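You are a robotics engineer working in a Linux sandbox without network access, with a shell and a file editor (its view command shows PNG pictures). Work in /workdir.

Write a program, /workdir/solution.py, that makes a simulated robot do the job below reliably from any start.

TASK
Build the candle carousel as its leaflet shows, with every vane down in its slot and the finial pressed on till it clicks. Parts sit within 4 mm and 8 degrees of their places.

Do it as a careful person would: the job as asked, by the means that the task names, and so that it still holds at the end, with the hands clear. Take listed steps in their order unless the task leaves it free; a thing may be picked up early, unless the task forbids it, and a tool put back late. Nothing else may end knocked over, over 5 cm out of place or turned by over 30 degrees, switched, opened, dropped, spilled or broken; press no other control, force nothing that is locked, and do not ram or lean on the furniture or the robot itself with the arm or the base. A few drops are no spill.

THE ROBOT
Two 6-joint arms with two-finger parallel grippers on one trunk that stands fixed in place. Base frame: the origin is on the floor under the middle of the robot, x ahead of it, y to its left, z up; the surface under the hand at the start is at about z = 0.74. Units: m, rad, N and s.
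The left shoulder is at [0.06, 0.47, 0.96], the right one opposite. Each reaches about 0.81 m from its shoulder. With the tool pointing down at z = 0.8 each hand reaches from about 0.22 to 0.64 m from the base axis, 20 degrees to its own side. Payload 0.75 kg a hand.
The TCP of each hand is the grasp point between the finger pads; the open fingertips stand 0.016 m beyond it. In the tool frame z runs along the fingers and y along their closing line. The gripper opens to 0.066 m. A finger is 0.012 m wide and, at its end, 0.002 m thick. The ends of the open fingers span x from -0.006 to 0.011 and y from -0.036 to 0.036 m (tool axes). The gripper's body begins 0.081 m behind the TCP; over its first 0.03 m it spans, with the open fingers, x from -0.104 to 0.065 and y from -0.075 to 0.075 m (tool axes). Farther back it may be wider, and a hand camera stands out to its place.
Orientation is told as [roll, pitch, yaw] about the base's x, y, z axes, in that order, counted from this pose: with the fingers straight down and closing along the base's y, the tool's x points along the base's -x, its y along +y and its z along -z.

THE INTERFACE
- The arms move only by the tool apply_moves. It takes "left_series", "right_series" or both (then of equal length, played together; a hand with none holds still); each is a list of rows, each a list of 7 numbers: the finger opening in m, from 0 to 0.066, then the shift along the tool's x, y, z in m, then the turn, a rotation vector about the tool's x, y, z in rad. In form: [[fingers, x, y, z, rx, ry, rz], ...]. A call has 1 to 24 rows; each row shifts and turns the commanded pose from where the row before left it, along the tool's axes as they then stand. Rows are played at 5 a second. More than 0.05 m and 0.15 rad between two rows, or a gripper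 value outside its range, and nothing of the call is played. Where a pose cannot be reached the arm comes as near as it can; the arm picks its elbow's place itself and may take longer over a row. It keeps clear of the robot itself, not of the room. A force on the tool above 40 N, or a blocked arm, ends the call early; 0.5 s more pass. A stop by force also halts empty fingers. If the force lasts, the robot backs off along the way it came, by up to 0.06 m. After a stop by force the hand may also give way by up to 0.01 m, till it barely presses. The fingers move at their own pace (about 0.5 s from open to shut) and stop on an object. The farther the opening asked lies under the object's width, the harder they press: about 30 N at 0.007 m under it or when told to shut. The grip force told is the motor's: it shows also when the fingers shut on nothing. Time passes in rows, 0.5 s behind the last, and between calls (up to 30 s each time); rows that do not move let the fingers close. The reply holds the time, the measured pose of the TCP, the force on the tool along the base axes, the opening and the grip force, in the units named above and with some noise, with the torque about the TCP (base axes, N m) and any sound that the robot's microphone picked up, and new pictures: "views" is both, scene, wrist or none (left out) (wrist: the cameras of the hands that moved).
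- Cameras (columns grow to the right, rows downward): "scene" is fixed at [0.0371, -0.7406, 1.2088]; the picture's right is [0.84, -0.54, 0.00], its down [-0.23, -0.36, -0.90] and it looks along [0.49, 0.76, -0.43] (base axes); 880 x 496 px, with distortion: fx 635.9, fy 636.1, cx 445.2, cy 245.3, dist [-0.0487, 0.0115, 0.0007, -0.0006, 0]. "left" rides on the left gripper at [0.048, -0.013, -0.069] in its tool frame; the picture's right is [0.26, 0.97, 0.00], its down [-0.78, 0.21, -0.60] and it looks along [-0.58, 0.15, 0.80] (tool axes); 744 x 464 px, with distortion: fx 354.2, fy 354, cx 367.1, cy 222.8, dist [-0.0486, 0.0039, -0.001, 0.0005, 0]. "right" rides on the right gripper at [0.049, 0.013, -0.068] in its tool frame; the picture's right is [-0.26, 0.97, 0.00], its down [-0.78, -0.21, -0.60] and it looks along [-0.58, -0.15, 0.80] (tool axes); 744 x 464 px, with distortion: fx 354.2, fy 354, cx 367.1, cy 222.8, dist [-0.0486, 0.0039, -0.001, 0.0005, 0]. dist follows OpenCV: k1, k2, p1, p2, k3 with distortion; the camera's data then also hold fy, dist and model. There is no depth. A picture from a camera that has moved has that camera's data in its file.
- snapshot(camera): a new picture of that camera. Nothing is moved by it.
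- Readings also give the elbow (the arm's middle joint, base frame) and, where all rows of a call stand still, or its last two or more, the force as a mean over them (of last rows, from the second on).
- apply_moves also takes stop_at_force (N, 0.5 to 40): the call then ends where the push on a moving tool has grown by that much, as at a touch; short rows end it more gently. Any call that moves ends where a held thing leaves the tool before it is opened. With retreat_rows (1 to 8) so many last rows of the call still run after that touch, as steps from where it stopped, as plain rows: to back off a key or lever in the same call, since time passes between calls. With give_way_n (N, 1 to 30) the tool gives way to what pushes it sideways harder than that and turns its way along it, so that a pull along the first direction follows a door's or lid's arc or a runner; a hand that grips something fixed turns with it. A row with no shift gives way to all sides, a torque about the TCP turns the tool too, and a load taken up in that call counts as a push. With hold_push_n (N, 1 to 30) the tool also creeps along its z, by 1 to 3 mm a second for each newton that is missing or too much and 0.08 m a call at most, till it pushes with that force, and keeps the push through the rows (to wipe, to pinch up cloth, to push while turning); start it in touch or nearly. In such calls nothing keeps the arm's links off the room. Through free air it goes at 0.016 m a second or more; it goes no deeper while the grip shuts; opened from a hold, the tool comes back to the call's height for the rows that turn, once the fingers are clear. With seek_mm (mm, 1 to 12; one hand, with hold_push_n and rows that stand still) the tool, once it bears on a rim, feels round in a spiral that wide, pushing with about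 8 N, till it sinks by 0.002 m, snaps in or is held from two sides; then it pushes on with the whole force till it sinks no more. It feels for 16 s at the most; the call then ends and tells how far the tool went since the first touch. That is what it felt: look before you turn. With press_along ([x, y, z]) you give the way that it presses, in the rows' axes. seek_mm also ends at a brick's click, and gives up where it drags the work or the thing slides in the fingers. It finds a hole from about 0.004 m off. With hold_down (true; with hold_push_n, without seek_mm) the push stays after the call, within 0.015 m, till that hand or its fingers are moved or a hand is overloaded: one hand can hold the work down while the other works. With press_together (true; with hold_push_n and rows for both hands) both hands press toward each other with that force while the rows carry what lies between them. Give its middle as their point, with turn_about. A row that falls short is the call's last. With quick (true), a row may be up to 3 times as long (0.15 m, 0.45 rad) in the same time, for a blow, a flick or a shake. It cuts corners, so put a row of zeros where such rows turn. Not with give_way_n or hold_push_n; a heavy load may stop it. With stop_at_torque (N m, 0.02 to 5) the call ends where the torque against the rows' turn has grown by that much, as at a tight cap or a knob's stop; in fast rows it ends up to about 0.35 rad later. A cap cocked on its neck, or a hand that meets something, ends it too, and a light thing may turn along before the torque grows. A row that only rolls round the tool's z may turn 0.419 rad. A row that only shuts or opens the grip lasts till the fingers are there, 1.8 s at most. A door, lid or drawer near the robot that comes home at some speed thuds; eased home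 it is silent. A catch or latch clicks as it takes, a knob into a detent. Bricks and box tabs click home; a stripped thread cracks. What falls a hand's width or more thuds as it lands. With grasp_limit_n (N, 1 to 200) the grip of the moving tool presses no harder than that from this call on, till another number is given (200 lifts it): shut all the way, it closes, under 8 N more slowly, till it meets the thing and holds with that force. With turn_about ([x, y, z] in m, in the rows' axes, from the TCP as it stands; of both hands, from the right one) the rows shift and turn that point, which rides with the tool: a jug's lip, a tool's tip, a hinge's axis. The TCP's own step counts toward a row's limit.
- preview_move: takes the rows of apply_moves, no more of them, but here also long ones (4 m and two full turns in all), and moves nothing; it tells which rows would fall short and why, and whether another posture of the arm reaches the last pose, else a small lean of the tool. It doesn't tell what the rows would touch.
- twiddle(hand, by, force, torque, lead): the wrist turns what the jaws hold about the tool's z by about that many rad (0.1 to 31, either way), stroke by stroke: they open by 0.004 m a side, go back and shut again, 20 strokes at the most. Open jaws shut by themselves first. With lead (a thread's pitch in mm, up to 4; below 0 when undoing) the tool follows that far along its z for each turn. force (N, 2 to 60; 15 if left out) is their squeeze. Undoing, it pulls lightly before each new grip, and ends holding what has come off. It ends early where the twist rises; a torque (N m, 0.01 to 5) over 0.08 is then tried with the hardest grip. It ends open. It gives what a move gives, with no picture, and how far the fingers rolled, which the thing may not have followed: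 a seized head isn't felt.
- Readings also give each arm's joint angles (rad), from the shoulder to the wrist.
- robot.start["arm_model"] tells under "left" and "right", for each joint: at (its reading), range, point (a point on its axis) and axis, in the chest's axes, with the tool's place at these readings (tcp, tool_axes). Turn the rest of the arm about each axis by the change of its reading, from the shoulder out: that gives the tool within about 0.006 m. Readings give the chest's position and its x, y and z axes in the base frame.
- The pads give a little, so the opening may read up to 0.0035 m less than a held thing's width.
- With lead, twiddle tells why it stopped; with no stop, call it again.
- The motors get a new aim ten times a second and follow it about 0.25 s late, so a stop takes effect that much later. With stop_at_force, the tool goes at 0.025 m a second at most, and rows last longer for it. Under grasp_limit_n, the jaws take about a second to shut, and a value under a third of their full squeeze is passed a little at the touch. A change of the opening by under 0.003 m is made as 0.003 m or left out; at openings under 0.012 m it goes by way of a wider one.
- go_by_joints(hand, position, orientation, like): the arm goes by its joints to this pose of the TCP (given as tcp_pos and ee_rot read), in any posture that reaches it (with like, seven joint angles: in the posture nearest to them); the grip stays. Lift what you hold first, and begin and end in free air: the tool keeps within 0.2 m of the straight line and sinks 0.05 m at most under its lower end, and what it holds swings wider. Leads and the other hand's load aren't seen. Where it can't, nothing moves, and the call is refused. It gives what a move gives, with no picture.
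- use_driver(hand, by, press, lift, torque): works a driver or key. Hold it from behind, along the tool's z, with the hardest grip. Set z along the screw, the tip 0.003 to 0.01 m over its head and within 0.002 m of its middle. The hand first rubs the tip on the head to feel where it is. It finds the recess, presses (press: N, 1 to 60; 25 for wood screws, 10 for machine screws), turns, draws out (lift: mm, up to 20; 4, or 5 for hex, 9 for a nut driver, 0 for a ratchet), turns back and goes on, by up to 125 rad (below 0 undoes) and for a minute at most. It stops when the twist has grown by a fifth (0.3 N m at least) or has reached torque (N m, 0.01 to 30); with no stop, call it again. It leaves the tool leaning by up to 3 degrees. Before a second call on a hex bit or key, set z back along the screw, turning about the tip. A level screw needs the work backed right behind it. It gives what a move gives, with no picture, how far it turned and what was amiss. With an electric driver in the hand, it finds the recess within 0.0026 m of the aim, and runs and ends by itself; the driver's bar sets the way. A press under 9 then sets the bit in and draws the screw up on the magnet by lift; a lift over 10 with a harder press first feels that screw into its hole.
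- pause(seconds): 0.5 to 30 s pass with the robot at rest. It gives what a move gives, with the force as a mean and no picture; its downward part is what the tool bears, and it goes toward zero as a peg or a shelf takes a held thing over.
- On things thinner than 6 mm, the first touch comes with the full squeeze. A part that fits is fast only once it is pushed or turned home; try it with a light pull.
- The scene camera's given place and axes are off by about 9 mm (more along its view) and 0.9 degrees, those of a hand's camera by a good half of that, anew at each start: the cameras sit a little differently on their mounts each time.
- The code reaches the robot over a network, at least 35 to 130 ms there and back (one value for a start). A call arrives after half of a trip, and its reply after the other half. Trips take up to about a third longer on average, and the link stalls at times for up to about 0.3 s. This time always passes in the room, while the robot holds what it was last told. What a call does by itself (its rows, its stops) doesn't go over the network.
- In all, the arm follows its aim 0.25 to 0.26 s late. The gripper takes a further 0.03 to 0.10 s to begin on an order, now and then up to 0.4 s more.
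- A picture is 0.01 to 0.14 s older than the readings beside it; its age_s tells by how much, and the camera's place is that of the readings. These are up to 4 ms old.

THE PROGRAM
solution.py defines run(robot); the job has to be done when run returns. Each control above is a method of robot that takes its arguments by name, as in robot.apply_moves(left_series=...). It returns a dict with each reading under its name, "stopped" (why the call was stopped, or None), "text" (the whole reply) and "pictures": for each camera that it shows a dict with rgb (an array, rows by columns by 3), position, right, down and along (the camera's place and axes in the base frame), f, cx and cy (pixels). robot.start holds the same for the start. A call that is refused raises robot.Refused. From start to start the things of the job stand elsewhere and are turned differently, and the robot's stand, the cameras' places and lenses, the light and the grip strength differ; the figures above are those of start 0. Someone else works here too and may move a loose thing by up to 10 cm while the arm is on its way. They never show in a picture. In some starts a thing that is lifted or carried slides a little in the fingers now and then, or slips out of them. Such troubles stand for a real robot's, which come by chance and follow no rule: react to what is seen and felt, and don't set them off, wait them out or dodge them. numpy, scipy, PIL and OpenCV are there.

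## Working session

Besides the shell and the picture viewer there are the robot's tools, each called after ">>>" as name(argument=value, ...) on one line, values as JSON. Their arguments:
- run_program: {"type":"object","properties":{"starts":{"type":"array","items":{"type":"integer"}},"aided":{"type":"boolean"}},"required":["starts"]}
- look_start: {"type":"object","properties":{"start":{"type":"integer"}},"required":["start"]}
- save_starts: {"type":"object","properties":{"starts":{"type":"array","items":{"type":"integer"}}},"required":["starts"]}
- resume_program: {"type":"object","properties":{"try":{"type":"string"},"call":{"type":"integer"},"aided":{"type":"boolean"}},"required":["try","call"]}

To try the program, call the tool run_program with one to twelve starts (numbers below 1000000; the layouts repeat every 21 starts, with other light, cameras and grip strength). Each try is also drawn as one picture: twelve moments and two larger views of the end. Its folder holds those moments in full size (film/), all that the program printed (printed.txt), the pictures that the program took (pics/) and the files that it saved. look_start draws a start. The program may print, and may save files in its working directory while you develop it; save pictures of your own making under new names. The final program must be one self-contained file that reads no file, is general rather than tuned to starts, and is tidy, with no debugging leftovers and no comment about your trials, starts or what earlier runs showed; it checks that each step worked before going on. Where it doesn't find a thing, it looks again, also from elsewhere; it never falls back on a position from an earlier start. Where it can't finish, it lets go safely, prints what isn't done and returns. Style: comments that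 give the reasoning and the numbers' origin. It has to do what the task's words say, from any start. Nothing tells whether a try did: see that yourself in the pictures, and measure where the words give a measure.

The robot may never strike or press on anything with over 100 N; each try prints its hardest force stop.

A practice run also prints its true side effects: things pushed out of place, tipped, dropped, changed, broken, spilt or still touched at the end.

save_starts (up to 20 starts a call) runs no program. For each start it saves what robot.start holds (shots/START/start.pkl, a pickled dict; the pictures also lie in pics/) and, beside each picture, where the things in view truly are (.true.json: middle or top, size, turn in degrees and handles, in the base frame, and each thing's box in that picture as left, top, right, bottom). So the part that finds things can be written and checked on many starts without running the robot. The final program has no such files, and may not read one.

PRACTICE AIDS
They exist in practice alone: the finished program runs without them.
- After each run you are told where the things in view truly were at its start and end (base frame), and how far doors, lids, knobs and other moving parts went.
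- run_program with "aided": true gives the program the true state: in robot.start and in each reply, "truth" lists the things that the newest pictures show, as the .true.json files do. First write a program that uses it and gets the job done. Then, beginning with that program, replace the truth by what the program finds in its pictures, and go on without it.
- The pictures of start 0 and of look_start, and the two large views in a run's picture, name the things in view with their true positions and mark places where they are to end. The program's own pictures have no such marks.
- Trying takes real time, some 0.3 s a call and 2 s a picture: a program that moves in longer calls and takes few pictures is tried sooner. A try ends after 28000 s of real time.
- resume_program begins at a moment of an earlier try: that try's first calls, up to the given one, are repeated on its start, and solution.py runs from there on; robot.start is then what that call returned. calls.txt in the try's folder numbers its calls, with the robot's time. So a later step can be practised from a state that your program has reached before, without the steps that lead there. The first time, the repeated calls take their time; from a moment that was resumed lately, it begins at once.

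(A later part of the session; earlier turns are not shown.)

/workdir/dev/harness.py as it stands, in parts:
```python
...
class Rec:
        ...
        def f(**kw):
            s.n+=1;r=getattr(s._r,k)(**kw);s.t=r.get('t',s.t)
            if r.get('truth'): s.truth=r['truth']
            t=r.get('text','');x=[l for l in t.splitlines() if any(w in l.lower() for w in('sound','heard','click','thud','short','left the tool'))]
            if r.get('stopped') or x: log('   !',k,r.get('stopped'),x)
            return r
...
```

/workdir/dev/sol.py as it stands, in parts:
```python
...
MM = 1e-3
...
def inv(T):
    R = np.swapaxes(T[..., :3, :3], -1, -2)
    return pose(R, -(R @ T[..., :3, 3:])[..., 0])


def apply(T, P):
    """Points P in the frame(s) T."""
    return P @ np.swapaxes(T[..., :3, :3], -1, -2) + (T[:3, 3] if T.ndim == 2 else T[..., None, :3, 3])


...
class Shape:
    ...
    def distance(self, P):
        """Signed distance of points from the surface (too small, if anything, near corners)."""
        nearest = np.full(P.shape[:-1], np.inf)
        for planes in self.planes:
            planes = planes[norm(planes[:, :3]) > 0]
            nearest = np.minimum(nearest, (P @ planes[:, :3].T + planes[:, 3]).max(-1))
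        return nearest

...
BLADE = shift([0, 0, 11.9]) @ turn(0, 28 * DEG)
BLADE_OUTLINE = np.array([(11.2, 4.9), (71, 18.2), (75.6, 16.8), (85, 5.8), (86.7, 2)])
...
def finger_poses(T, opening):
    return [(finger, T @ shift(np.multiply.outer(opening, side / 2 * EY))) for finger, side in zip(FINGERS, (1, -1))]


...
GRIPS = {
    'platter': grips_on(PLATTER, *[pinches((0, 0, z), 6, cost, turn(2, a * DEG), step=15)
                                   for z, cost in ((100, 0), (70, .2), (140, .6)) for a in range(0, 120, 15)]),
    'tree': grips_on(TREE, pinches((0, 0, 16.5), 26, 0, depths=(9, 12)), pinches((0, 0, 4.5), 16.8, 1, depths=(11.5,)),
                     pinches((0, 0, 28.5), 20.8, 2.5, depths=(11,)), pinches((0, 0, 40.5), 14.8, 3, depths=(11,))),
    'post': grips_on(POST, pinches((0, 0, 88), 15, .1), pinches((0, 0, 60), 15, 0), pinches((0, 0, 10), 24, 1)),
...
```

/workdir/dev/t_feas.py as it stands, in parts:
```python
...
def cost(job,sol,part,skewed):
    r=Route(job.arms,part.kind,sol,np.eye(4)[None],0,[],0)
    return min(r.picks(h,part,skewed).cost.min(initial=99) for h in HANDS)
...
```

View /workdir/v/a.png

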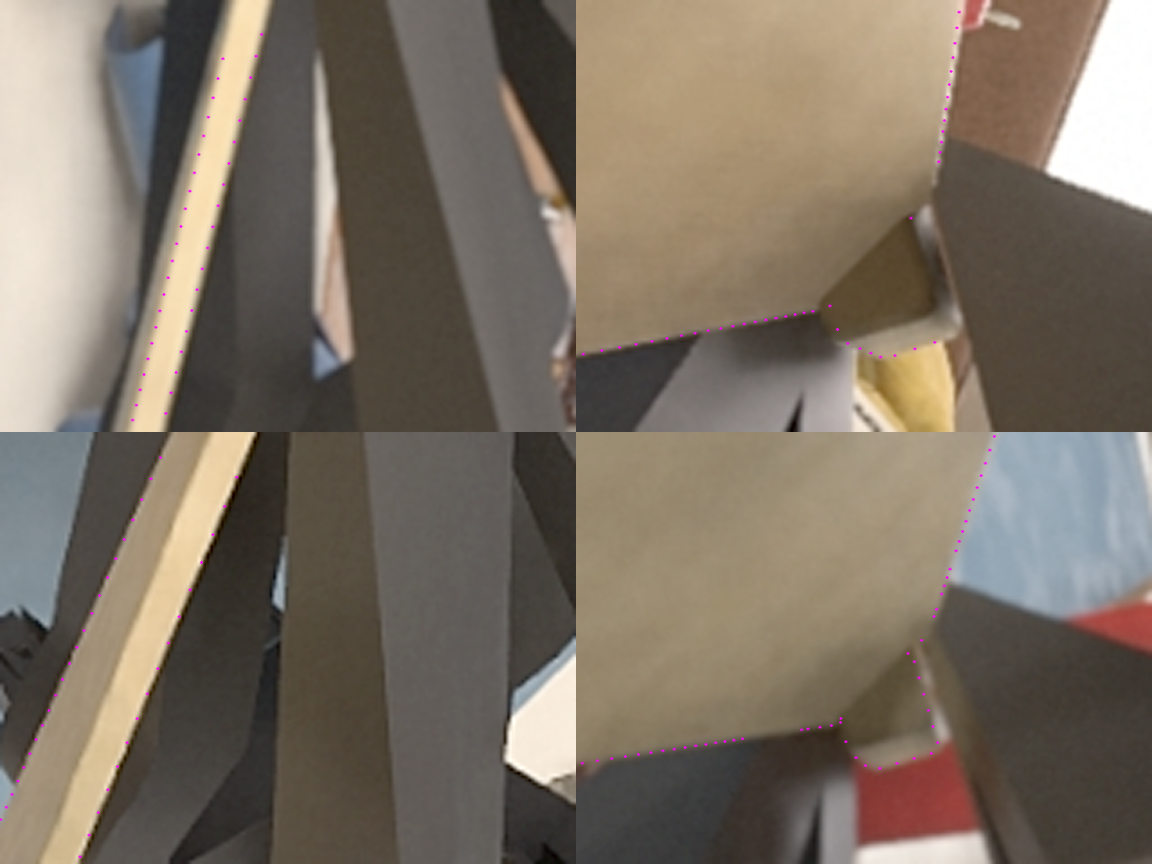

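```bash
cd /workdir; ./py -c "
from harness import *
g=GRIPS['vane'];g=g[g.width==6.2*MM]
x=np.linspace(11.2,71,120);w=np.interp(x,*BLADE_OUTLINE.T)
P=apply(BLADE,np.vstack([np.c_[x,s*w*f,0*x+t] for s in(1,-1) for t in(1.1,-1.1) for f in (1,.8,.6)]))*MM
gap=np.min([f.distance(apply(inv(T),P)).min(1) for f,T in finger_poses(g.G,g.width)],0)*1e3
for c in np.unique(g.cost.round(2)):
    k=(g.cost.round(2)==c);a=np.degrees(np.arctan2(-g.G[:,0,2],-g.G[:,2,2])).round();print(c,{int(b):gap[k&(a==b)].round(1).tolist() for b in np.unique(a[k]) if abs(b)<100})
"; grep -h " handover .* w 6.2" -A22 runs/026_start*/log.txt | awk '/handover/{h=$0; sub(/.*at /,"",h)} /fingers . 0.0->/{print h,$5}' | tr -d '[]' | sed 's/0.0->//' | sort -n | awk '{printf "(%s,%s):%s ",$1,$3,$4}'
```

```text
0.08 {-98: [1.9, 1.9], -90: [2.2, 2.2], -83: [1.5, 1.5], -68: [0.7, 0.7], -53: [0.5, 0.4], -45: [0.6, 0.6], -38: [0.8, 0.8], -30: [1.3, 1.5], -23: [1.7, 2.0], -15: [1.3, 2.4], -7: [0.5, 2.3], 0: [0.3, 1.5], 7: [-0.5, 0.6], 15: [-0.7, 0.5], 22: [-0.8, -0.4], 30: [-0.5], 38: [-0.7], 52: [-1.2]}
0.45 {-98: [4.4, 4.4], -90: [4.7, 4.7], -83: [4.0, 4.0], -75: [3.2, 3.2], -68: [2.6, 2.6], -60: [2.4, 2.2], -53: [2.2, 2.0], -45: [2.0, 1.8], -38: [2.1, 2.1], -30: [2.2, 2.0], -23: [2.5, 2.5], -15: [2.2, 2.9], -7: [1.4, 2.7], 0: [0.5, 2.0], 7: [0.2, 1.1], 15: [-0.6, 0.4], 22: [-0.9, 0.1], 30: [-0.6], 38: [-0.8], 52: [-1.3]}
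0.57 {-98: [-0.6, -0.6], -68: [-0.8, -0.8], -45: [-0.7, -0.7], -38: [-0.9, -0.7], -30: [-0.5], -23: [-0.7, -0.4], -15: [-0.1], -7: [-1.0, -0.1], 7: [-1.0, -0.7], 22: [-0.9], 52: [-1.7]}
0.95 {-98: [1.9, 1.9], -90: [2.2, 2.2], -83: [1.5, 1.5], -60: [0.2, 0.2], -38: [0.0, 0.1], -30: [0.0, 0.2], -23: [0.1, 0.1], -15: [0.4], -7: [0.2], 0: [-0.1], 7: [-1.1, -0.7], 22: [-1.3, -1.0], 38: [-1.2]}
(1.7,12.3):5.9 (2.2,12.5):6.1 (2.3,10.):7.4 (2.4,10.):6.1 (2.5,11.):5.7 (2.5,11.):5.8 (2.5,12.5):5.8 (2.7,10.):5.9 (2.8,10.1):5.9 (2.8,10.1):5.9 (2.8,10.9):5.9 (2.8,10.9):6.0 (2.8,10.9):6.1 (2.8,10.9):7.6 (2.9,10.8):6.0 (3.,10.3):6.0 (3.,10.4):5.8 (3.,10.4):6.1 (3.5,12.2):7.8 (3.7,12.1):6.8 (3.7,12.1):7.2 (3.7,12.1):7.4 (3.7,12.1):8.0 (4.1,11.7):1.2 (4.1,11.7):7.8 (4.1,11.7):7.8 (4.1,11.7):7.8 (4.1,11.7):8.0 (4.1,11.7):8.1 (4.1,11.7):8.2 (4.1,11.7):8.2 (4.1,11.7):8.3 (4.1,11.7):8.4 (4.1,11.7):8.4 (4.1,11.7):8.4 (4.1,11.7):8.6 (4.9,10.):6.5 (4.9,10.):8.2 (4.9,10.):8.4 (5.1,10.):8.3 (5.1,10.):8.6 (5.1,10.):8.6 (5.1,10.):8.6 (5.1,10.):8.6 (5.1,10.):8.6 (5.1,10.):8.9 (5.1,10.):8.9 (5.1,10.):9.2 (32.6,12.3):1.1 (32.6,12.3):1.2 (32.6,12.3):1.2 (32.6,12.3):1.4 (32.6,12.3):1.4 (32.6,12.3):1.5 (32.8,12.2):1.4 (32.9,12.1):1.5 (32.9,12.1):1.5 (32.9,12.1):1.1 (32.9,11.7):1.3 (50.4,11.5):1.4 (50.5,11.5):1.5 (50.7,12.2):1.1 (68.,11.4):1.2 (68.3,12.4):1.2 (68.8,12.2):1.1 
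```

```bash
cd /workdir; cat > dev/sh.sh <<'E'
#!/bin/bash
# RUN a b
awk -v a=$2 -v b=$3 '$1>=a && $1<=b' /workdir/runs/$1/log.txt | grep -v "${4:-zzzz}" | awk '{$2="";print}' | sed 's/\] \[[^]]*\]\( \[[^]]*\]\)*$/]/' | cut -c1-140 | awk '{k=$1; if(k==p && $2=="fit"){c++; if(c>1){last=$0; next}} else {if(last!="")print "  .."last; last=""; c=0}; p=k; print}'
E
chmod +x dev/sh.sh; dev/sh.sh 026_start41 655 741 settle
```

```text
656  fit l 2 vane 0.72/171 d0.1 hub 0.76/344 d0.3 rel [17.2 -1.3 38.4 3.6 0.8 -0.2]
657  sink 9.3 [ -0.5 0.4 -13. ] F [ 0.7 -2.1 -2.7]
659  fit l 2 vane 0.68/119 d0.4 hub 0.75/322 d0.5 rel [17.4 -0.6 25.7 4.6 2.2 0.2]
660  straight l [-0. -0.8 1.8] F [ 10.5 -13.4 3.5] o 6.1
662  fit l 2 vane 0.76/95 d0.5 hub 0.71/316 d0.4 rel [17.1 0.2 22.3 2.3 -1.6 -0.1]
663  fingers l 15.3->16.0 0.0
664  straight l [ 0.4 -0. -1.1] F [ 2.4 -2.4 -1.7] o 16.0
666  fit l 2 hub 0.77/369 [-0.1 -0.3 0. -0.5 3.3 0.1]
666  fit l 2 vane 0.58/162 d1.0 hub 0.62/372 d0.1 rel [18. -0.2 21.8 0.4 -1. -0. ]
  ..666  fit l 2 vane 0.81/173 d0.1 hub 0.78/372 d0.0 rel [17.4 -0.3 22.5 -0. 3. 0.2]
666  mounted vane [ 0.4 -0.3 0.5 -0. 3. 0.2] 0.81
666  pick vane left [358.2 127. 753.5] up [ 0.1 -1. 0.1] w 2.2 cost 3.0 tilt 35 skew 0 at [80.3 -0.9 11.4]
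669  fingers l 13.0->12.9 0.0
672  fit l 1 vane 0.97/120 [-0.2 -0.2 0.9 -0.4 0.1 -0.4]
672  fit l 1 vane 0.97/120 [-0. 0. -0. -0. -0. -0.]
674  fit l 2 vane 0.98/159 [ 0.4 0.4 0.3 0.2 -0. 0.4]
674  fit l 1 vane 1.00/37 [ 0. -0. 0.1 0.2 0.1 0.1]
  ..674  fit l 2 racks 0.77/377 [-4. -0.2 2. -0. 0.2 -0.3]
675  straight l [ 0.1 -1.2 0.2] F [ 5.1 -3.8 -2.4] o 12.9
678  fingers l 0.0->1.1 24.9
679  straight l [-0.9 1.1 -1.2] F [ 0.2 0.1 -1.8] o 1.1
680  fit l 1 vane 0.53/4 [ 0.9 -6.5 -2.9 1.4 -2.2 5.1]
680  mount vane left [ -8.5 -14.7 22. ] tilt 116
687  fit l 2 vane 0.53/132 d2.8 hub 0.89/373 d1.1 rel [ -6.9 -15.8 48.7 1. 3. -122. ]
687  fit l 2 vane 0.80/161 d0.4 hub 0.90/367 d0.9 rel [ -5.3 -17.4 73. -83.7 157.3 0.7]
  ..687  fit l 2 vane 0.97/131 d0.5 hub 0.89/380 d1.4 rel [ -5. -17. 49.6 4.2 2.1 -123.7]
688  straight l [0.4 0.4 0.7] F [-2.5 5.9 2.3] o 1.1
691  fit l 2 vane 0.96/126 d1.0 hub 0.89/385 d0.6 rel [ -8.5 -14.7 39.2 0.9 0.7 -120.1]
692  sink 10.1 [-0.2 -0.1 -9.8] F [ 0.6 -0.5 -0.2]
694  fit l 2 vane 0.97/132 d1.0 hub 0.86/390 d0.8 rel [ -8.5 -15.4 29. -0.1 0.8 -119.8]
695  straight l [-0.5 -0.3 -0.2] F [ 2.4 -5.7 -4.2] o 1.1
697  fit l 2 vane 0.92/130 d3.7 hub 0.88/394 d1.4 rel [ -8.4 -15.2 23.3 2.6 3.1 -119.8]
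698  sink 5.3 [-0.1 0.3 -2.5] F [ 0.7 2.6 -0.8]
700  fit l 2 vane 0.81/131 d3.5 hub 0.88/396 d1.2 rel [ -8.6 -14.6 24.5 2. 4.9 -119.2]
701  sink 11.5 [-1.2 -0.8 -3.2] F [ 0.3 -1.3 1.4]
703  fit l 2 vane 0.92/130 d4.0 hub 0.85/396 d2.0 rel [ -9.3 -14.1 27.7 0. 11.2 -119. ]
705  sink 21.7 [-2.7 -2.1 -9.2] F [-1.1 1.5 6.3]
707  fit l 2 vane 0.95/121 d6.3 hub 0.90/395 d2.9 rel [ -9. -14.7 25.6 1.4 14. -119.1]
708  straight l [ 2.6 2.6 -2.3] F [-4.2 5.9 -0.9] o 1.1
708  TROUBLE the vane does not go down ['bring', 'run', 'lower']
708  handover left [411.3 101.6 896.5] w 2.2 at [32.7 0.6 12.2]
711  ! apply_moves None ['heard: thud']
714  fingers r 66.0->66.1 0.1
718  fit r 2 vane 0.17/148 [-1.3 0.3 -2.7 -3.7 -2.1 -0.3]
718  fit r 2 vane 0.80/156 [ 0.6 -0.4 -4.8 10. -3.7 2.6]
719  fingers r 19.0->19.0 0.0
723  fit r 3 vane 0.69/328 [-0.5 0.7 1.6 -1.8 1.3 -1. ]
725  straight r [0.8 0.6 0.5] F [ 3.8 10.5 -1.8] o 19.0
728  fingers r 0.0->1.5 25.0
729  fingers l 13.0->13.3 0.0
730  straight l [-0.4 0. 0.1] F [-9.2 4. -1. ] o 13.3
732  fit r 2 vane 0.77/143 [ 0.9 0.7 0.5 -0. -0.3 1.1]
732  mount vane right [ -8.5 -14.7 22. ] tilt 71
740  fit r 2 vane 0.85/160 d0.5 hub 0.10/505 d1.7 rel [ -9.3 -15.4 46.7 3.3 0.2 -118.8]
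740  fit r 2 hub 0.12/490 [-0.1 -2. 1.8 -1.4 1. -0. ]
  ..740  fit r 2 vane 0.86/163 d0.0 hub 0.12/490 d0.2 rel [ -9.6 -15.2 44.1 5.4 1.9 -118.6]
740  TROUBLE the hub is not to be seen clearly ['bring', 'run', 'approach', 'look']
740  mount vane right [ -8.5 -14.7 22. ] tilt 71
```

```bash
cd /workdir; dev/sh.sh 026_start27 722 800 settle | cut -c1-120; dev/sh.sh 026_start27 933 975 "settle\|straight" | cut -c1-120
```

```text
725  fingers l 66.0->66.1 0.0
729  fit l 2 vane 0.88/231 [-0.5 0.6 0.3 0.2 -0.1 0. ]
730  fingers l 20.2->20.1 0.1
734  fit l 3 vane 0.91/356 [-0. 0. 0. -0.5 -0.1 0.1]
737  straight l [ 0.3 -0.4 2.5] F [-6.1 14. -1.1] o 20.1
743  fingers l 0.0->6.5 32.6
744  fingers r 13.0->13.3 0.0
745  straight r [ 0.4 -0. -0.3] F [ 2.8 0.9 -1.6] o 13.3
747  fit l 2 vane 0.71/250 [ 0.5 2.2 0.1 -0.8 -0.7 -1.7]
747  fit l 2 vane 0.70/250 [ 0.1 -0.1 -0.9 -2.7 -1.5 -0.1]
  ..747  fit l 2 vane 0.70/250 [ 0.2 0. -1. -2.6 -1.5 -0.1]
747  mount vane left [ 8.5 14.7 22. ] tilt 9
754  fit l 2 vane 0.76/141 d1.3 hub 0.78/654 d0.7 rel [ 7.6 15.1 50.6 1.9 3.5 59.6]
754  fit l 2 hub 0.79/653 [-0. 0. 0. 0.1 0.1 0. ]
  ..754  fit l 2 vane 0.77/143 d0.2 hub 0.78/655 d0.0 rel [ 7.6 15.1 50.8 1.8 3.7 59.6]
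755  straight l [-1.3 0.8 -1.2] F [ 2.4 -3.2 -0.1] o 6.5
766  fit l 2 vane 0.76/138 d0.1 hub 0.77/631 d1.2 rel [11.3 13.7 36.8 1. 1.8 60. ]
776  fit l 2 vane 0.72/146 d0.1 hub 0.77/623 d0.3 rel [ 8.6 14.8 37.3 1.4 2. 60.3]
777  sink 8.2 [ 0.7 -0.6 -6.5] F [ 5.1 -3.4 0.9]
779  fit l 2 vane 0.72/137 d0.5 hub 0.74/586 d0.8 rel [ 8.7 13.9 31.9 2.8 1.3 58.9]
780  straight l [-0.1 -0.4 1.6] F [ 16.3 -13.5 7.9] o 6.5
782  fit l 2 vane 0.71/117 d0.2 hub 0.73/549 d0.6 rel [ 8.4 14. 22.8 2.2 -0.7 59.9]
783  fingers l 15.7->16.3 0.0
784  straight l [-1.1 -0.5 4. ] F [-3.6 2.3 -1.9] o 16.3
786  fit l 2 hub 0.61/628 [-0.2 -0.3 -0.5 -2.1 -0.2 1.3]
786  fit l 2 hub 0.58/624 [-0.1 -0.1 0.2 -0.3 0.2 -0.2]
  ..786  fit l 2 vane 0.23/85 d0.8 hub 0.64/627 d0.0 rel [11.3 16. 27.7 1.8 2.8 56.4]
786  NOT mounted vane [ 2.5 -1.8 5.7 2.8 1.5 -3.6] 0.23
786  forget vane [438.3 25.6 948.6]
786  TROUBLE the vane does not sit in its place ['bring', 'run']
933  fit l 2 vane 0.80/210 d0.3 hub 0.10/699 d1.2 rel [-15.6 1.1 45.2 5. 3.5 178. ]
933  fit l 2 hub 0.10/707 [-1.1 -1.2 0.6 0.5 -0.6 2. ]
  ..933  fit l 2 vane 0.80/208 d0.0 hub 0.64/746 d0.6 rel [15.3 8.2 46. 3. -1.9 37.9]
933  TROUBLE the vane has slid in the fingers ['bring', 'run', 'approach']
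933  mount vane left [ 8.5 14.7 22. ] tilt 76
940  fit l 2 vane 0.83/278 d0.4 hub 0.73/511 d0.6 rel [ 6.7 12.8 53.2 0.4 -2.9 61.9]
940  fit l 2 hub 0.73/510 [-0. -0.2 -0.2 -0. 0. 0. ]
  ..940  fit l 2 vane 0.83/278 d0.0 hub 0.73/518 d0.3 rel [ 6.6 12.8 53.2 0.4 -2.9 61.9]
949  fit l 2 vane 0.81/287 d0.6 hub 0.70/512 d0.8 rel [ 6.4 12.1 53. -0.7 -3.4 64.9]
951  sink -3.0 [-0.7 0.2 4.3] F [-3.8 1.4 -1.2]
960  fit l 2 vane 0.87/292 d0.5 hub 0.51/506 d1.5 rel [ 4.5 11.7 52.8 0.5 -3.5 68.4]
960  fit l 2 hub 0.73/509 [-0. -0.1 -0.1 -0. 0.2 -0.2]
  ..960  fit l 2 vane 0.87/292 d0.0 hub 0.73/510 d0.1 rel [ 4.4 11.8 52.8 0.4 -3.7 68.6]
962  sink -3.0 [-0.8 0.6 2.8] F [-1.3 0.9 -1.7]
971  fit l 2 vane 0.87/301 d0.5 hub 0.68/527 d0.6 rel [ 4.3 11.8 52.8 1. -4.5 63.3]
973  sink -3.0 [-0.8 0.6 3.3] F [-10.5 3.1 -1.7]
```

```bash
cd /workdir; ls; wc -l src/*.py
```

```text
build.py
d_0000.pkl
dev
pics
py
resume.txt
runs
shots
solution.py
src
src_ctx10
start0
v
   190 src/10_geom.py
    45 src/15_colour.py
   189 src/20_calib.py
   195 src/30_shape.py
    76 src/35_parts.py
   175 src/50_fit.py
   232 src/55_find.py
    20 src/56_kinds.py
    53 src/57_around.py
   247 src/60_rig.py
   159 src/70_room.py
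   111 src/75_grips.py
   175 src/80_plan.py
   273 src/85_watch.py
   196 src/87_hands.py
   387 src/90_job.py
  2723 total
```

```bash
cd /workdir; cat src/90_job.py
```

```text
# ---------------------------------------------------------------------------------------------
# The job
# ---------------------------------------------------------------------------------------------

class Step:
    """A step of the leaflet: parts of one kind go onto seats (poses in their support's frame).
    On their way down they meet the support at the heights `entries` above the seat; a turn
    puts them off there as much as a shift of `lever` times its angle."""

    def __init__(self, name, support, seats, entries, lever=.01):
        self.kind, self.support, self.lever = KINDS[name], support, lever
        self.seats, self.entries = np.array(seats, float).reshape(-1, 4, 4), np.array(entries) * MM
        self.seats[:, :3, 3] *= MM
        # Before it clicks, the finial stands 2 mm above its seat.
        self.clicks, self.within = name == 'finial', (1 if name == 'finial' else 2.2) * MM

    def nearest(self, seats, T):
        """The seat, turned as the part's symmetry allows, that is nearest to a pose in the support's frame."""
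        options = self.kind.alike(seats)
        return options[norm(between(options, T) * (30, 30, 30, 1, 1, 1)).argmin()]


STEPS = [Step('platter', 'base', shift([0, 0, 19]), [23]),
         Step('tree', 'platter', shift(TREE_PLACES), [10.2]),
         Step('post', 'base', shift(POST_PLACES), [16]),
         Step('beam', 'base', shift([0, 0, 141]), [43, 15], .06),
         Step('taper', 'base', shift(CUP_PLACES), [12]),
         Step('hub', 'platter', shift([0, 0, 147]) @ turn(2, 30 * DEG), [18]),
         Step('vane', 'hub', SLOT_PLACES[0::2], [13.1], .015),
         Step('vane', 'hub', SLOT_PLACES[1::2], [13.1], .015),
         Step('finial', 'hub', shift([0, 0, 22]), [8])]


class Mounting:
    """Puts a held part onto a seat, by what both hand cameras show of it and of its support."""

    def __init__(self, job, step, seat, part):
        self.job, self.rig, self.step, self.seat, self.part, self.hand = job, job.rig, step, seat, part, part.hand
        self.support, self.cameras = job.support(step), [part.hand]

    @property
    def point(self):
        return self.part.T[:3, 3]

    def tool_at(self, height):
        return shift(height * EZ) @ upright(self.support.T @ self.seat) @ inv(self.part.T)

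    def off(self):
        return between(self.support.T @ self.seat, self.rig.tool(self.hand) @ self.part.T)

    def look(self, slide=1.5 * MM, swivel=.05, wide=False):
        job, support, views, known = self.job, self.support, self.rig.look(*self.cameras), self.support.T
        others = {support: support_spread(support)}
        job.track(views, self.part, slide, swivel, others=others, wide=wide)
        if not support.kind.fixed and (wide or support.points > 25 and support.match < .55):
            job.relocate(support, views, self.hand)
            job.track(views, self.part, slide, swivel, others=others)
        # Once it has been seen, it may well be hidden by the part that goes onto it.
        if support.match < .42 and (wide or support.points > 25):
            job.place(support, known)
            raise Trouble('the %s is not to be seen clearly' % support.kind.name)
        return self.off()

    def approach(self):
        """Hold the part over its seat, and bring the other hand's camera to look from the side."""
        job, hand, other, T = self.job, self.hand, OTHER[self.hand], self.tool_at(0)
        job.go_home(other)
        job.go(hand, inverse(hand, self.tool_at(self.step.entries[0] + HOVER)))
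        coming = [part[:2] for back in (0, BACK_OFF)
                  for part in arm_parts(hand, inverse(hand, T @ shift(-back * EZ)), job.grip_of(self.part).opening[0])]
        mouth = np.vstack([circle(12, self.step.entries[0] / MM + h, n=8) for h in (0, 10)]) * MM
        eye = (self.rig.tool(hand) @ self.rig.calibration.eyes[hand])[:3, 3]
        for distance in (.15, .15, .2, .26):
            q = job.vantage(other, apply(self.support.T @ self.seat, mouth), distance, [eye], coming)
            if q is not None and job.go(other, q, insist=False):
                self.cameras.append(other)
                break
        self.look(2 * MM, .1, wide=True)
        if norm(between(T, self.tool_at(0)) * (1, 1, 1, .04, .04, .01)) > 6 * MM:
            # It has slid on the way; the hand may have to stand quite otherwise now.
            route = job.route(self.step, self.support.T @ self.seat, job.solids([self.part]))
            grips, (T,) = route.mounting(hand, job.grip_of(self.part))
            if grips.cost[0] >= NEVER or norm(between(T, self.tool_at(0))[3:]) > .05:
                raise Trouble('the %s has slid in the fingers' % self.part.kind.name)

    def line_up(self, entry):
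        """Hold the part 5 mm above an entry, on the shoulder's arc through it; False if it stays off."""
        rig, hand = self.rig, self.hand
        for _ in range(3):
            arc = rig.arc(hand, self.point)
            goal = shift(5 * MM * arc / arc[2]) @ self.tool_at(entry - .5 * MM)
            if norm(between(rig.tool(hand), goal)[:3]) > 7 * MM:
                rig.straight(hand, shift(2 * MM * EZ) @ goal, 4 * MM)
            if rig.settle(hand, goal, self.point, .5 * MM, 8, .25, self.step.lever) > 2 * MM:
                return False
            before = self.off()
            if norm((self.look(.7 * MM, .02) - before)[:2]) < .4 * MM:
                break
        return True

    def enter(self, entry):
        """Line the part up and let it down into an entry, till that works."""
        rig, hand = self.rig, self.hand
        for _ in range(3 * len(self.cameras)):
            if self.line_up(entry):
                rig.sink(hand, self.point, self.off()[2] - entry + 6 * MM, learn=False)
            off = self.look()
            if off[2] < entry - 2.5 * MM and norm(off[:2]) < 3 * MM:
                return
            rig.sink(hand, self.point, min(off[2] - entry - 5 * MM, -3 * MM), learn=False)
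        raise Trouble('the %s does not go on' % self.part.kind.name)

    def lower(self):
        """Take the part down to its seat, and press lightly if it stays above it."""
        self.rig.straight(self.hand, self.tool_at(-1.5 * MM), 2.5 * MM, learn=False)
        for extra in (4, 9, 16, 0):
            gap = self.look()[2]
            if gap < 1.2 * MM or not extra:
                break
            self.rig.sink(self.hand, self.point, gap + extra * MM, learn=False)
        # A taper that is well in its cup slides down the rest by itself.
        if gap > (7 if self.part.shape is TAPER else 3) * MM:
            raise Trouble('the %s does not go down' % self.part.kind.name)

    def press_home(self, snaps):
        """Press the part on, a little harder each time, till it is heard to snap. The shaft would give
        way to any side, so the hand keeps over the place where it stood before."""
        rig, hand, seat = self.rig, self.hand, upright(self.support.T @ self.seat)
        for force in (2, 5, 8, 12, 16, 21, 26, 31):
            off = self.off()
            if rig.snaps > snaps or norm(off[:2]) > 2.5 * MM or off[2] > self.step.entries[0] or norm(off[3:5]) > .2:
                break
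            rig.press(hand, shift(off[2] * EZ) @ seat @ inv(self.part.T), self.point, force)
            self.look()
        rig.press(hand, rig.tool(hand), self.point, 0)
        if rig.snaps == snaps and self.off()[2] > self.step.within:
            raise Trouble('the %s does not click' % self.part.kind.name)

    def run(self):
        job, rig, hand, part, support = self.job, self.rig, self.hand, self.part, self.support
        self.approach()
        untouched, snaps = support.T, rig.snaps
        try:
            for entry in self.step.entries:
                self.enter(entry)
            self.press_home(snaps) if self.step.clicks else self.lower()
        except Trouble:
            # What has snapped on is let go where it is; a pull would lift the hub with it.
            if rig.snaps == snaps:
                if job.holds(hand):
                    rise = self.step.entries[0] + HOVER - self.off()[2]
                    rig.straight(hand, shift(rise * EZ) @ rig.tool(hand), 3 * MM, learn=False)
                raise
        finally:
            # The tower rights itself once nothing pushes it; only its spin stays.
            job.place(support, pose(swing(support.T[:3, 2], untouched[:3, 2]) @ support.T[:3, :3], untouched[:3, 3]))
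        opening = job.grip_of(part).opening[0]
        part.T, part.hand = support.T @ self.seat, None
        job.let_go(hand, opening)
        if not job.confirm(self.step, part, rig.look(*self.cameras), hand):
            job.forget(part)
            raise Trouble('the %s does not sit in its place' % part.kind.name)


class Job(Hands):
    """Works through the leaflet."""

    MOST_TROUBLES = 30

    def __init__(self, robot):
        super().__init__(robot)
        self.shunned, self.trying, self.rest, self.setbacks, self.fetches = [], None, np.eye(4), 0, 6

    def support(self, step):
        return self.all_of(step.support)[0]

    def route(self, step, seats, solids):
        return Route(self.arms, step.kind, solids, seats, step.entries[0], self.shunned, self.mat[0][0, 3] - self.mat[1] - .02)

    def free_seats(self, step):
        taken = [body.T[:3, 3] for body in self.all_of(step.kind.name) if body in self.mounted]
        return step.seats[[all(norm(T[:3, 3] - p) > 8 * MM for p in taken) for T in self.support(step).T @ step.seats]]

    def due(self):
        return next((step for step in STEPS if len(self.free_seats(step))), None)

    def seat_order(self, step):
        """The free seats; first those that would lose most by waiting until the others are taken."""
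        seats, support, now, losses = self.free_seats(step), self.support(step), self.solids(), []
        for k, seat in enumerate(support.T @ seats if len(seats) > 1 else ()):
            later = Solids(now.placed + [(step.kind.shape, T) for T in support.T @ np.delete(seats, k, 0)])
            a, b = (sum(min(holding(solids, arm, GRIPS[step.kind.name], step.kind.alike(seat), step.entries[0] + HOVER)[0].cost.min(), 5)
                        for arm in self.arms.values()) for solids in (now, later))
            losses.append(b - a + seat[0, 3])
        return seats[np.argsort(losses or [0])[::-1], None]

    def choose(self, step, seats, zones):
        """The loose part that is easiest to take to a seat, with its hand, grip and tool pose; or None."""
        plans = []
        for skewed in (False, True):
            for part in self.loose(step.kind.name):
                route = self.route(step, self.support(step).T @ seats, self.solids([part], zones=zones))
                cost, hand, chain, _ = route.plan({hand: route.picks(hand, part, skewed) for hand in HANDS})
                plans.append((cost, part, hand, chain, route))
                if cost < 1.5:
                    break
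            if min(plan[0] for plan in plans) < 7:
                break
        cost, part, hand, chain, route = min(plans, key=lambda plan: plan[0])
        if cost < NEVER:
            return part, hand, chain[0], route.tool_for(hand, chain[0], part)

    def in_danger(self):
        """A loose part that the growing carousel would make hard to get at, and how to take it now; or None."""
        def best_pick(solids):
            route = self.route(step, seats, solids)
            for skewed in (False, True):
                hand, grip = min(((hand, route.picks(hand, part, skewed).best(1)) for hand in HANDS),
                                 key=lambda option: option[1].cost.min(initial=NEVER))
                if (cost := grip.cost.min(initial=NEVER)) < 4:
                    break
            return cost, cost < NEVER and (part, hand, grip, route.tool_for(hand, grip, part))

        built, gone, poses = [], [], {'base': self.base.T}
        for step in STEPS:
            seats = poses[step.support] @ step.seats
            built, poses[step.kind.name] = built + [(step.kind.shape, T) for T in seats], seats[0]
            for part in self.loose(step.kind.name):
                later = best_pick(Solids(self.solids(gone + [part]).placed + built[:-1]))[0]
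                if later >= 4 and (now := best_pick(self.solids([part])))[0] < later - 1.5:
                    return now[1]
            gone += self.loose(step.kind.name) * (step.kind.name != 'vane')

    def fetch_early(self):
        """Move such a part to a handier place."""
        choice = self.in_danger()
        self.fetches = self.fetches - 1 if choice else 0
        if choice:
            self.take(choice)
            self.put_down(choice[0])

    def take(self, choice):
        self.trying = choice[3]
        if not self.pick(*choice):
            self.trying = None
            raise Trouble('the %s has shifted' % choice[0].kind.name)

    def confirm(self, step, part, views, hand):
        """Count a part as mounted if the views show it on a free seat, well within the task's limits."""
        support, seats = self.support(step), self.free_seats(step)
        expected = inv(support.T) @ part.T
        self.measure(views, {support: support_spread(support)}, hand, 10)
        if not support.kind.fixed and support.points > 25 and support.match < .62:
            self.relocate(support, views, hand)
        # A fit that reaches far may take one edge of a thin part for the other; so a short one comes first.
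        for reach, least in ((4, .7), (10, .55)):
            part.T = support.T @ expected
            for spread in (2.5 * MM, 1.5 * MM):
                self.measure(views, {part: part.kind.spread(spread), support: support_spread(support)}, hand, reach)
            T = inv(support.T) @ part.T
            off = between(step.nearest(seats, T), T)
            if part.match > least and norm(off[:2]) < 3 * MM and off[2] < step.within and norm(off[3:5]) < 6 * DEG:
                self.mounted[part] = support
                break
        if part.shape is HUB:
            # Any slot may count as the first. The one that faces away from the robot is hard to get
            # at between two vanes, so it is made one of the first three.
            part.T = max(part.kind.alike(part.T), key=lambda T: T[:3, 0] @ (1, -.18, 0))
        return part in self.mounted

    def find_again(self, step):
        """Look for what was lost or never found; what was lost over its seat may well sit in it."""
        views, count = [], len(self.things) + max(len(self.lost), 1)
        for T in self.support(step).T @ self.free_seats(step):
            if step.kind.name in self.missing() and any(
                    norm(body.middle - apply(T, step.kind.shape.middle)) < .05 for body in self.lost):
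                self.look_round(apply(T, step.kind.marks), views)
                part = refine(views, step.kind, [T], self.things)
                if part.match > .66:
                    self.things.append(part)
                    self.confirm(step, part, views, views[-1].hand)
        self.search(views, count)
        if len(self.free_seats(step)) and not self.loose(step.kind.name):
            raise Trouble('no %s is to be found' % step.kind.name)

    def bring(self, step):
        """Take one part to one of the step's free seats, or as far as it can be taken for now."""
        part, order = self.load('left') or self.load('right'), self.seat_order(step)
        if part and (part.kind is not step.kind or self.setbacks > 3):
            # A part that keeps giving trouble in the hand gets a fresh start from the mat.
            self.setbacks = 0
            return self.put_down(part)
        if not part:
            self.setbacks = 0
            if self.lost or not self.loose(step.kind.name):
                return self.find_again(step)
            if self.fetches:
                return self.fetch_early()
            # Only a part that cannot be had otherwise is fetched through the zones.
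            k, choice = next(((k, choice) for count in (None, 4, 0) for k, seats in enumerate(order)
                              if (choice := self.choose(step, seats, self.zones[:count]))), (0, None))
            if not choice:
                self.look_closer(self.loose(step.kind.name))
                raise Trouble('no %s can be taken to its place' % step.kind.name)
            part, order = choice[0], order[k:]
            self.take(choice)
        for seats in order:
            for _ in range(4):
                route, held = self.route(step, self.support(step).T @ seats, self.solids([part])), self.grip_of(part)
                cost, hand, chain, T = route.plan({part.hand: held})
                if cost >= NEVER:
                    break
                if len(chain) == 1:
                    self.trying = route.mounting(hand, held)[1][0]
                    seat = step.nearest(seats, inv(self.support(step).T) @ self.trying @ part.T)
                    return Mounting(self, step, seat, part).run()
                self.hand_over(part, T, *chain[:2])
        self.put_down(part)
        raise Trouble('the %s could not be taken to its place in that grip' % step.kind.name)

    def recover(self, trouble):
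        """Take note of what went wrong, so that the next try is another one."""
        print('Trying again, since %s.' % trouble)
        if self.trying is not None:
            self.shunned.append(self.trying)
        for hand in HANDS:
            if self.load(hand) and not self.holds(hand):
                self.forget(self.load(hand))
        part = self.load('left') or self.load('right')
        self.setbacks = self.setbacks + 1 + (part.match < .45) if part else 0

    def inspect(self):
        """Look at the finished carousel from several sides; what isn't seen in its place is looked for anew."""
        parts, views = [body for body in self.mounted if body.kind.name in ('tree', 'taper', 'vane', 'finial')], []
        self.look_round(np.array([body.middle for body in parts]), views, 3)
        for name in ('platter', 'hub'):
            support, = self.all_of(name)
            near = best_views(views, apply(support.T, support.kind.marks), 4)
            if near:
                self.measure(near, {support: 2 * support_spread(support)}, near[0].hand, 12)
                self.relocate(support, near, near[0].hand)
        for part in parts:
            others = [body for body in self.things if body is not part]
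            seen, near = Body(part.shape, part.T), best_views(views, apply(part.T, part.kind.marks), 4, others)
            if near:
                fit(near, {seen: part.kind.spread(2 * MM)}, others, 8)
            if seen.points > 100 and seen.match < .4:
                self.forget(part)

    def build(self):
        """Do what is due till all is done and has been inspected."""
        troubles, inspected = 0, False
        while (step := self.due()) or not inspected:
            self.trying = None
            try:
                if step:
                    self.bring(step)
                else:
                    inspected = True
                    self.inspect()
            except Trouble as trouble:
                troubles += 1
                if troubles > self.MOST_TROUBLES:
                    raise
                self.recover(trouble)

    def finish(self):
        """Put down what is still held, take the hands away and tell what is left to do."""
        for hand in HANDS:
            with suppress(Trouble):
                if self.load(hand) and self.holds(hand):
                    self.put_down(self.load(hand))
            with suppress(Trouble):
                self.go_home(hand)
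        done = [body.kind.name for body in self.mounted]
        left = [name for name in dict.fromkeys(step.kind.name for step in STEPS) if done.count(name) < KINDS[name].count]
        print('Not done: %s.' % ', '.join(left) if left else 'The carousel is built.')


def run(robot):
    job = Job(robot)
    try:
        job.survey()
        job.build()
    except Trouble as trouble:
        print('Giving up, since %s.' % trouble)
    job.finish()
```

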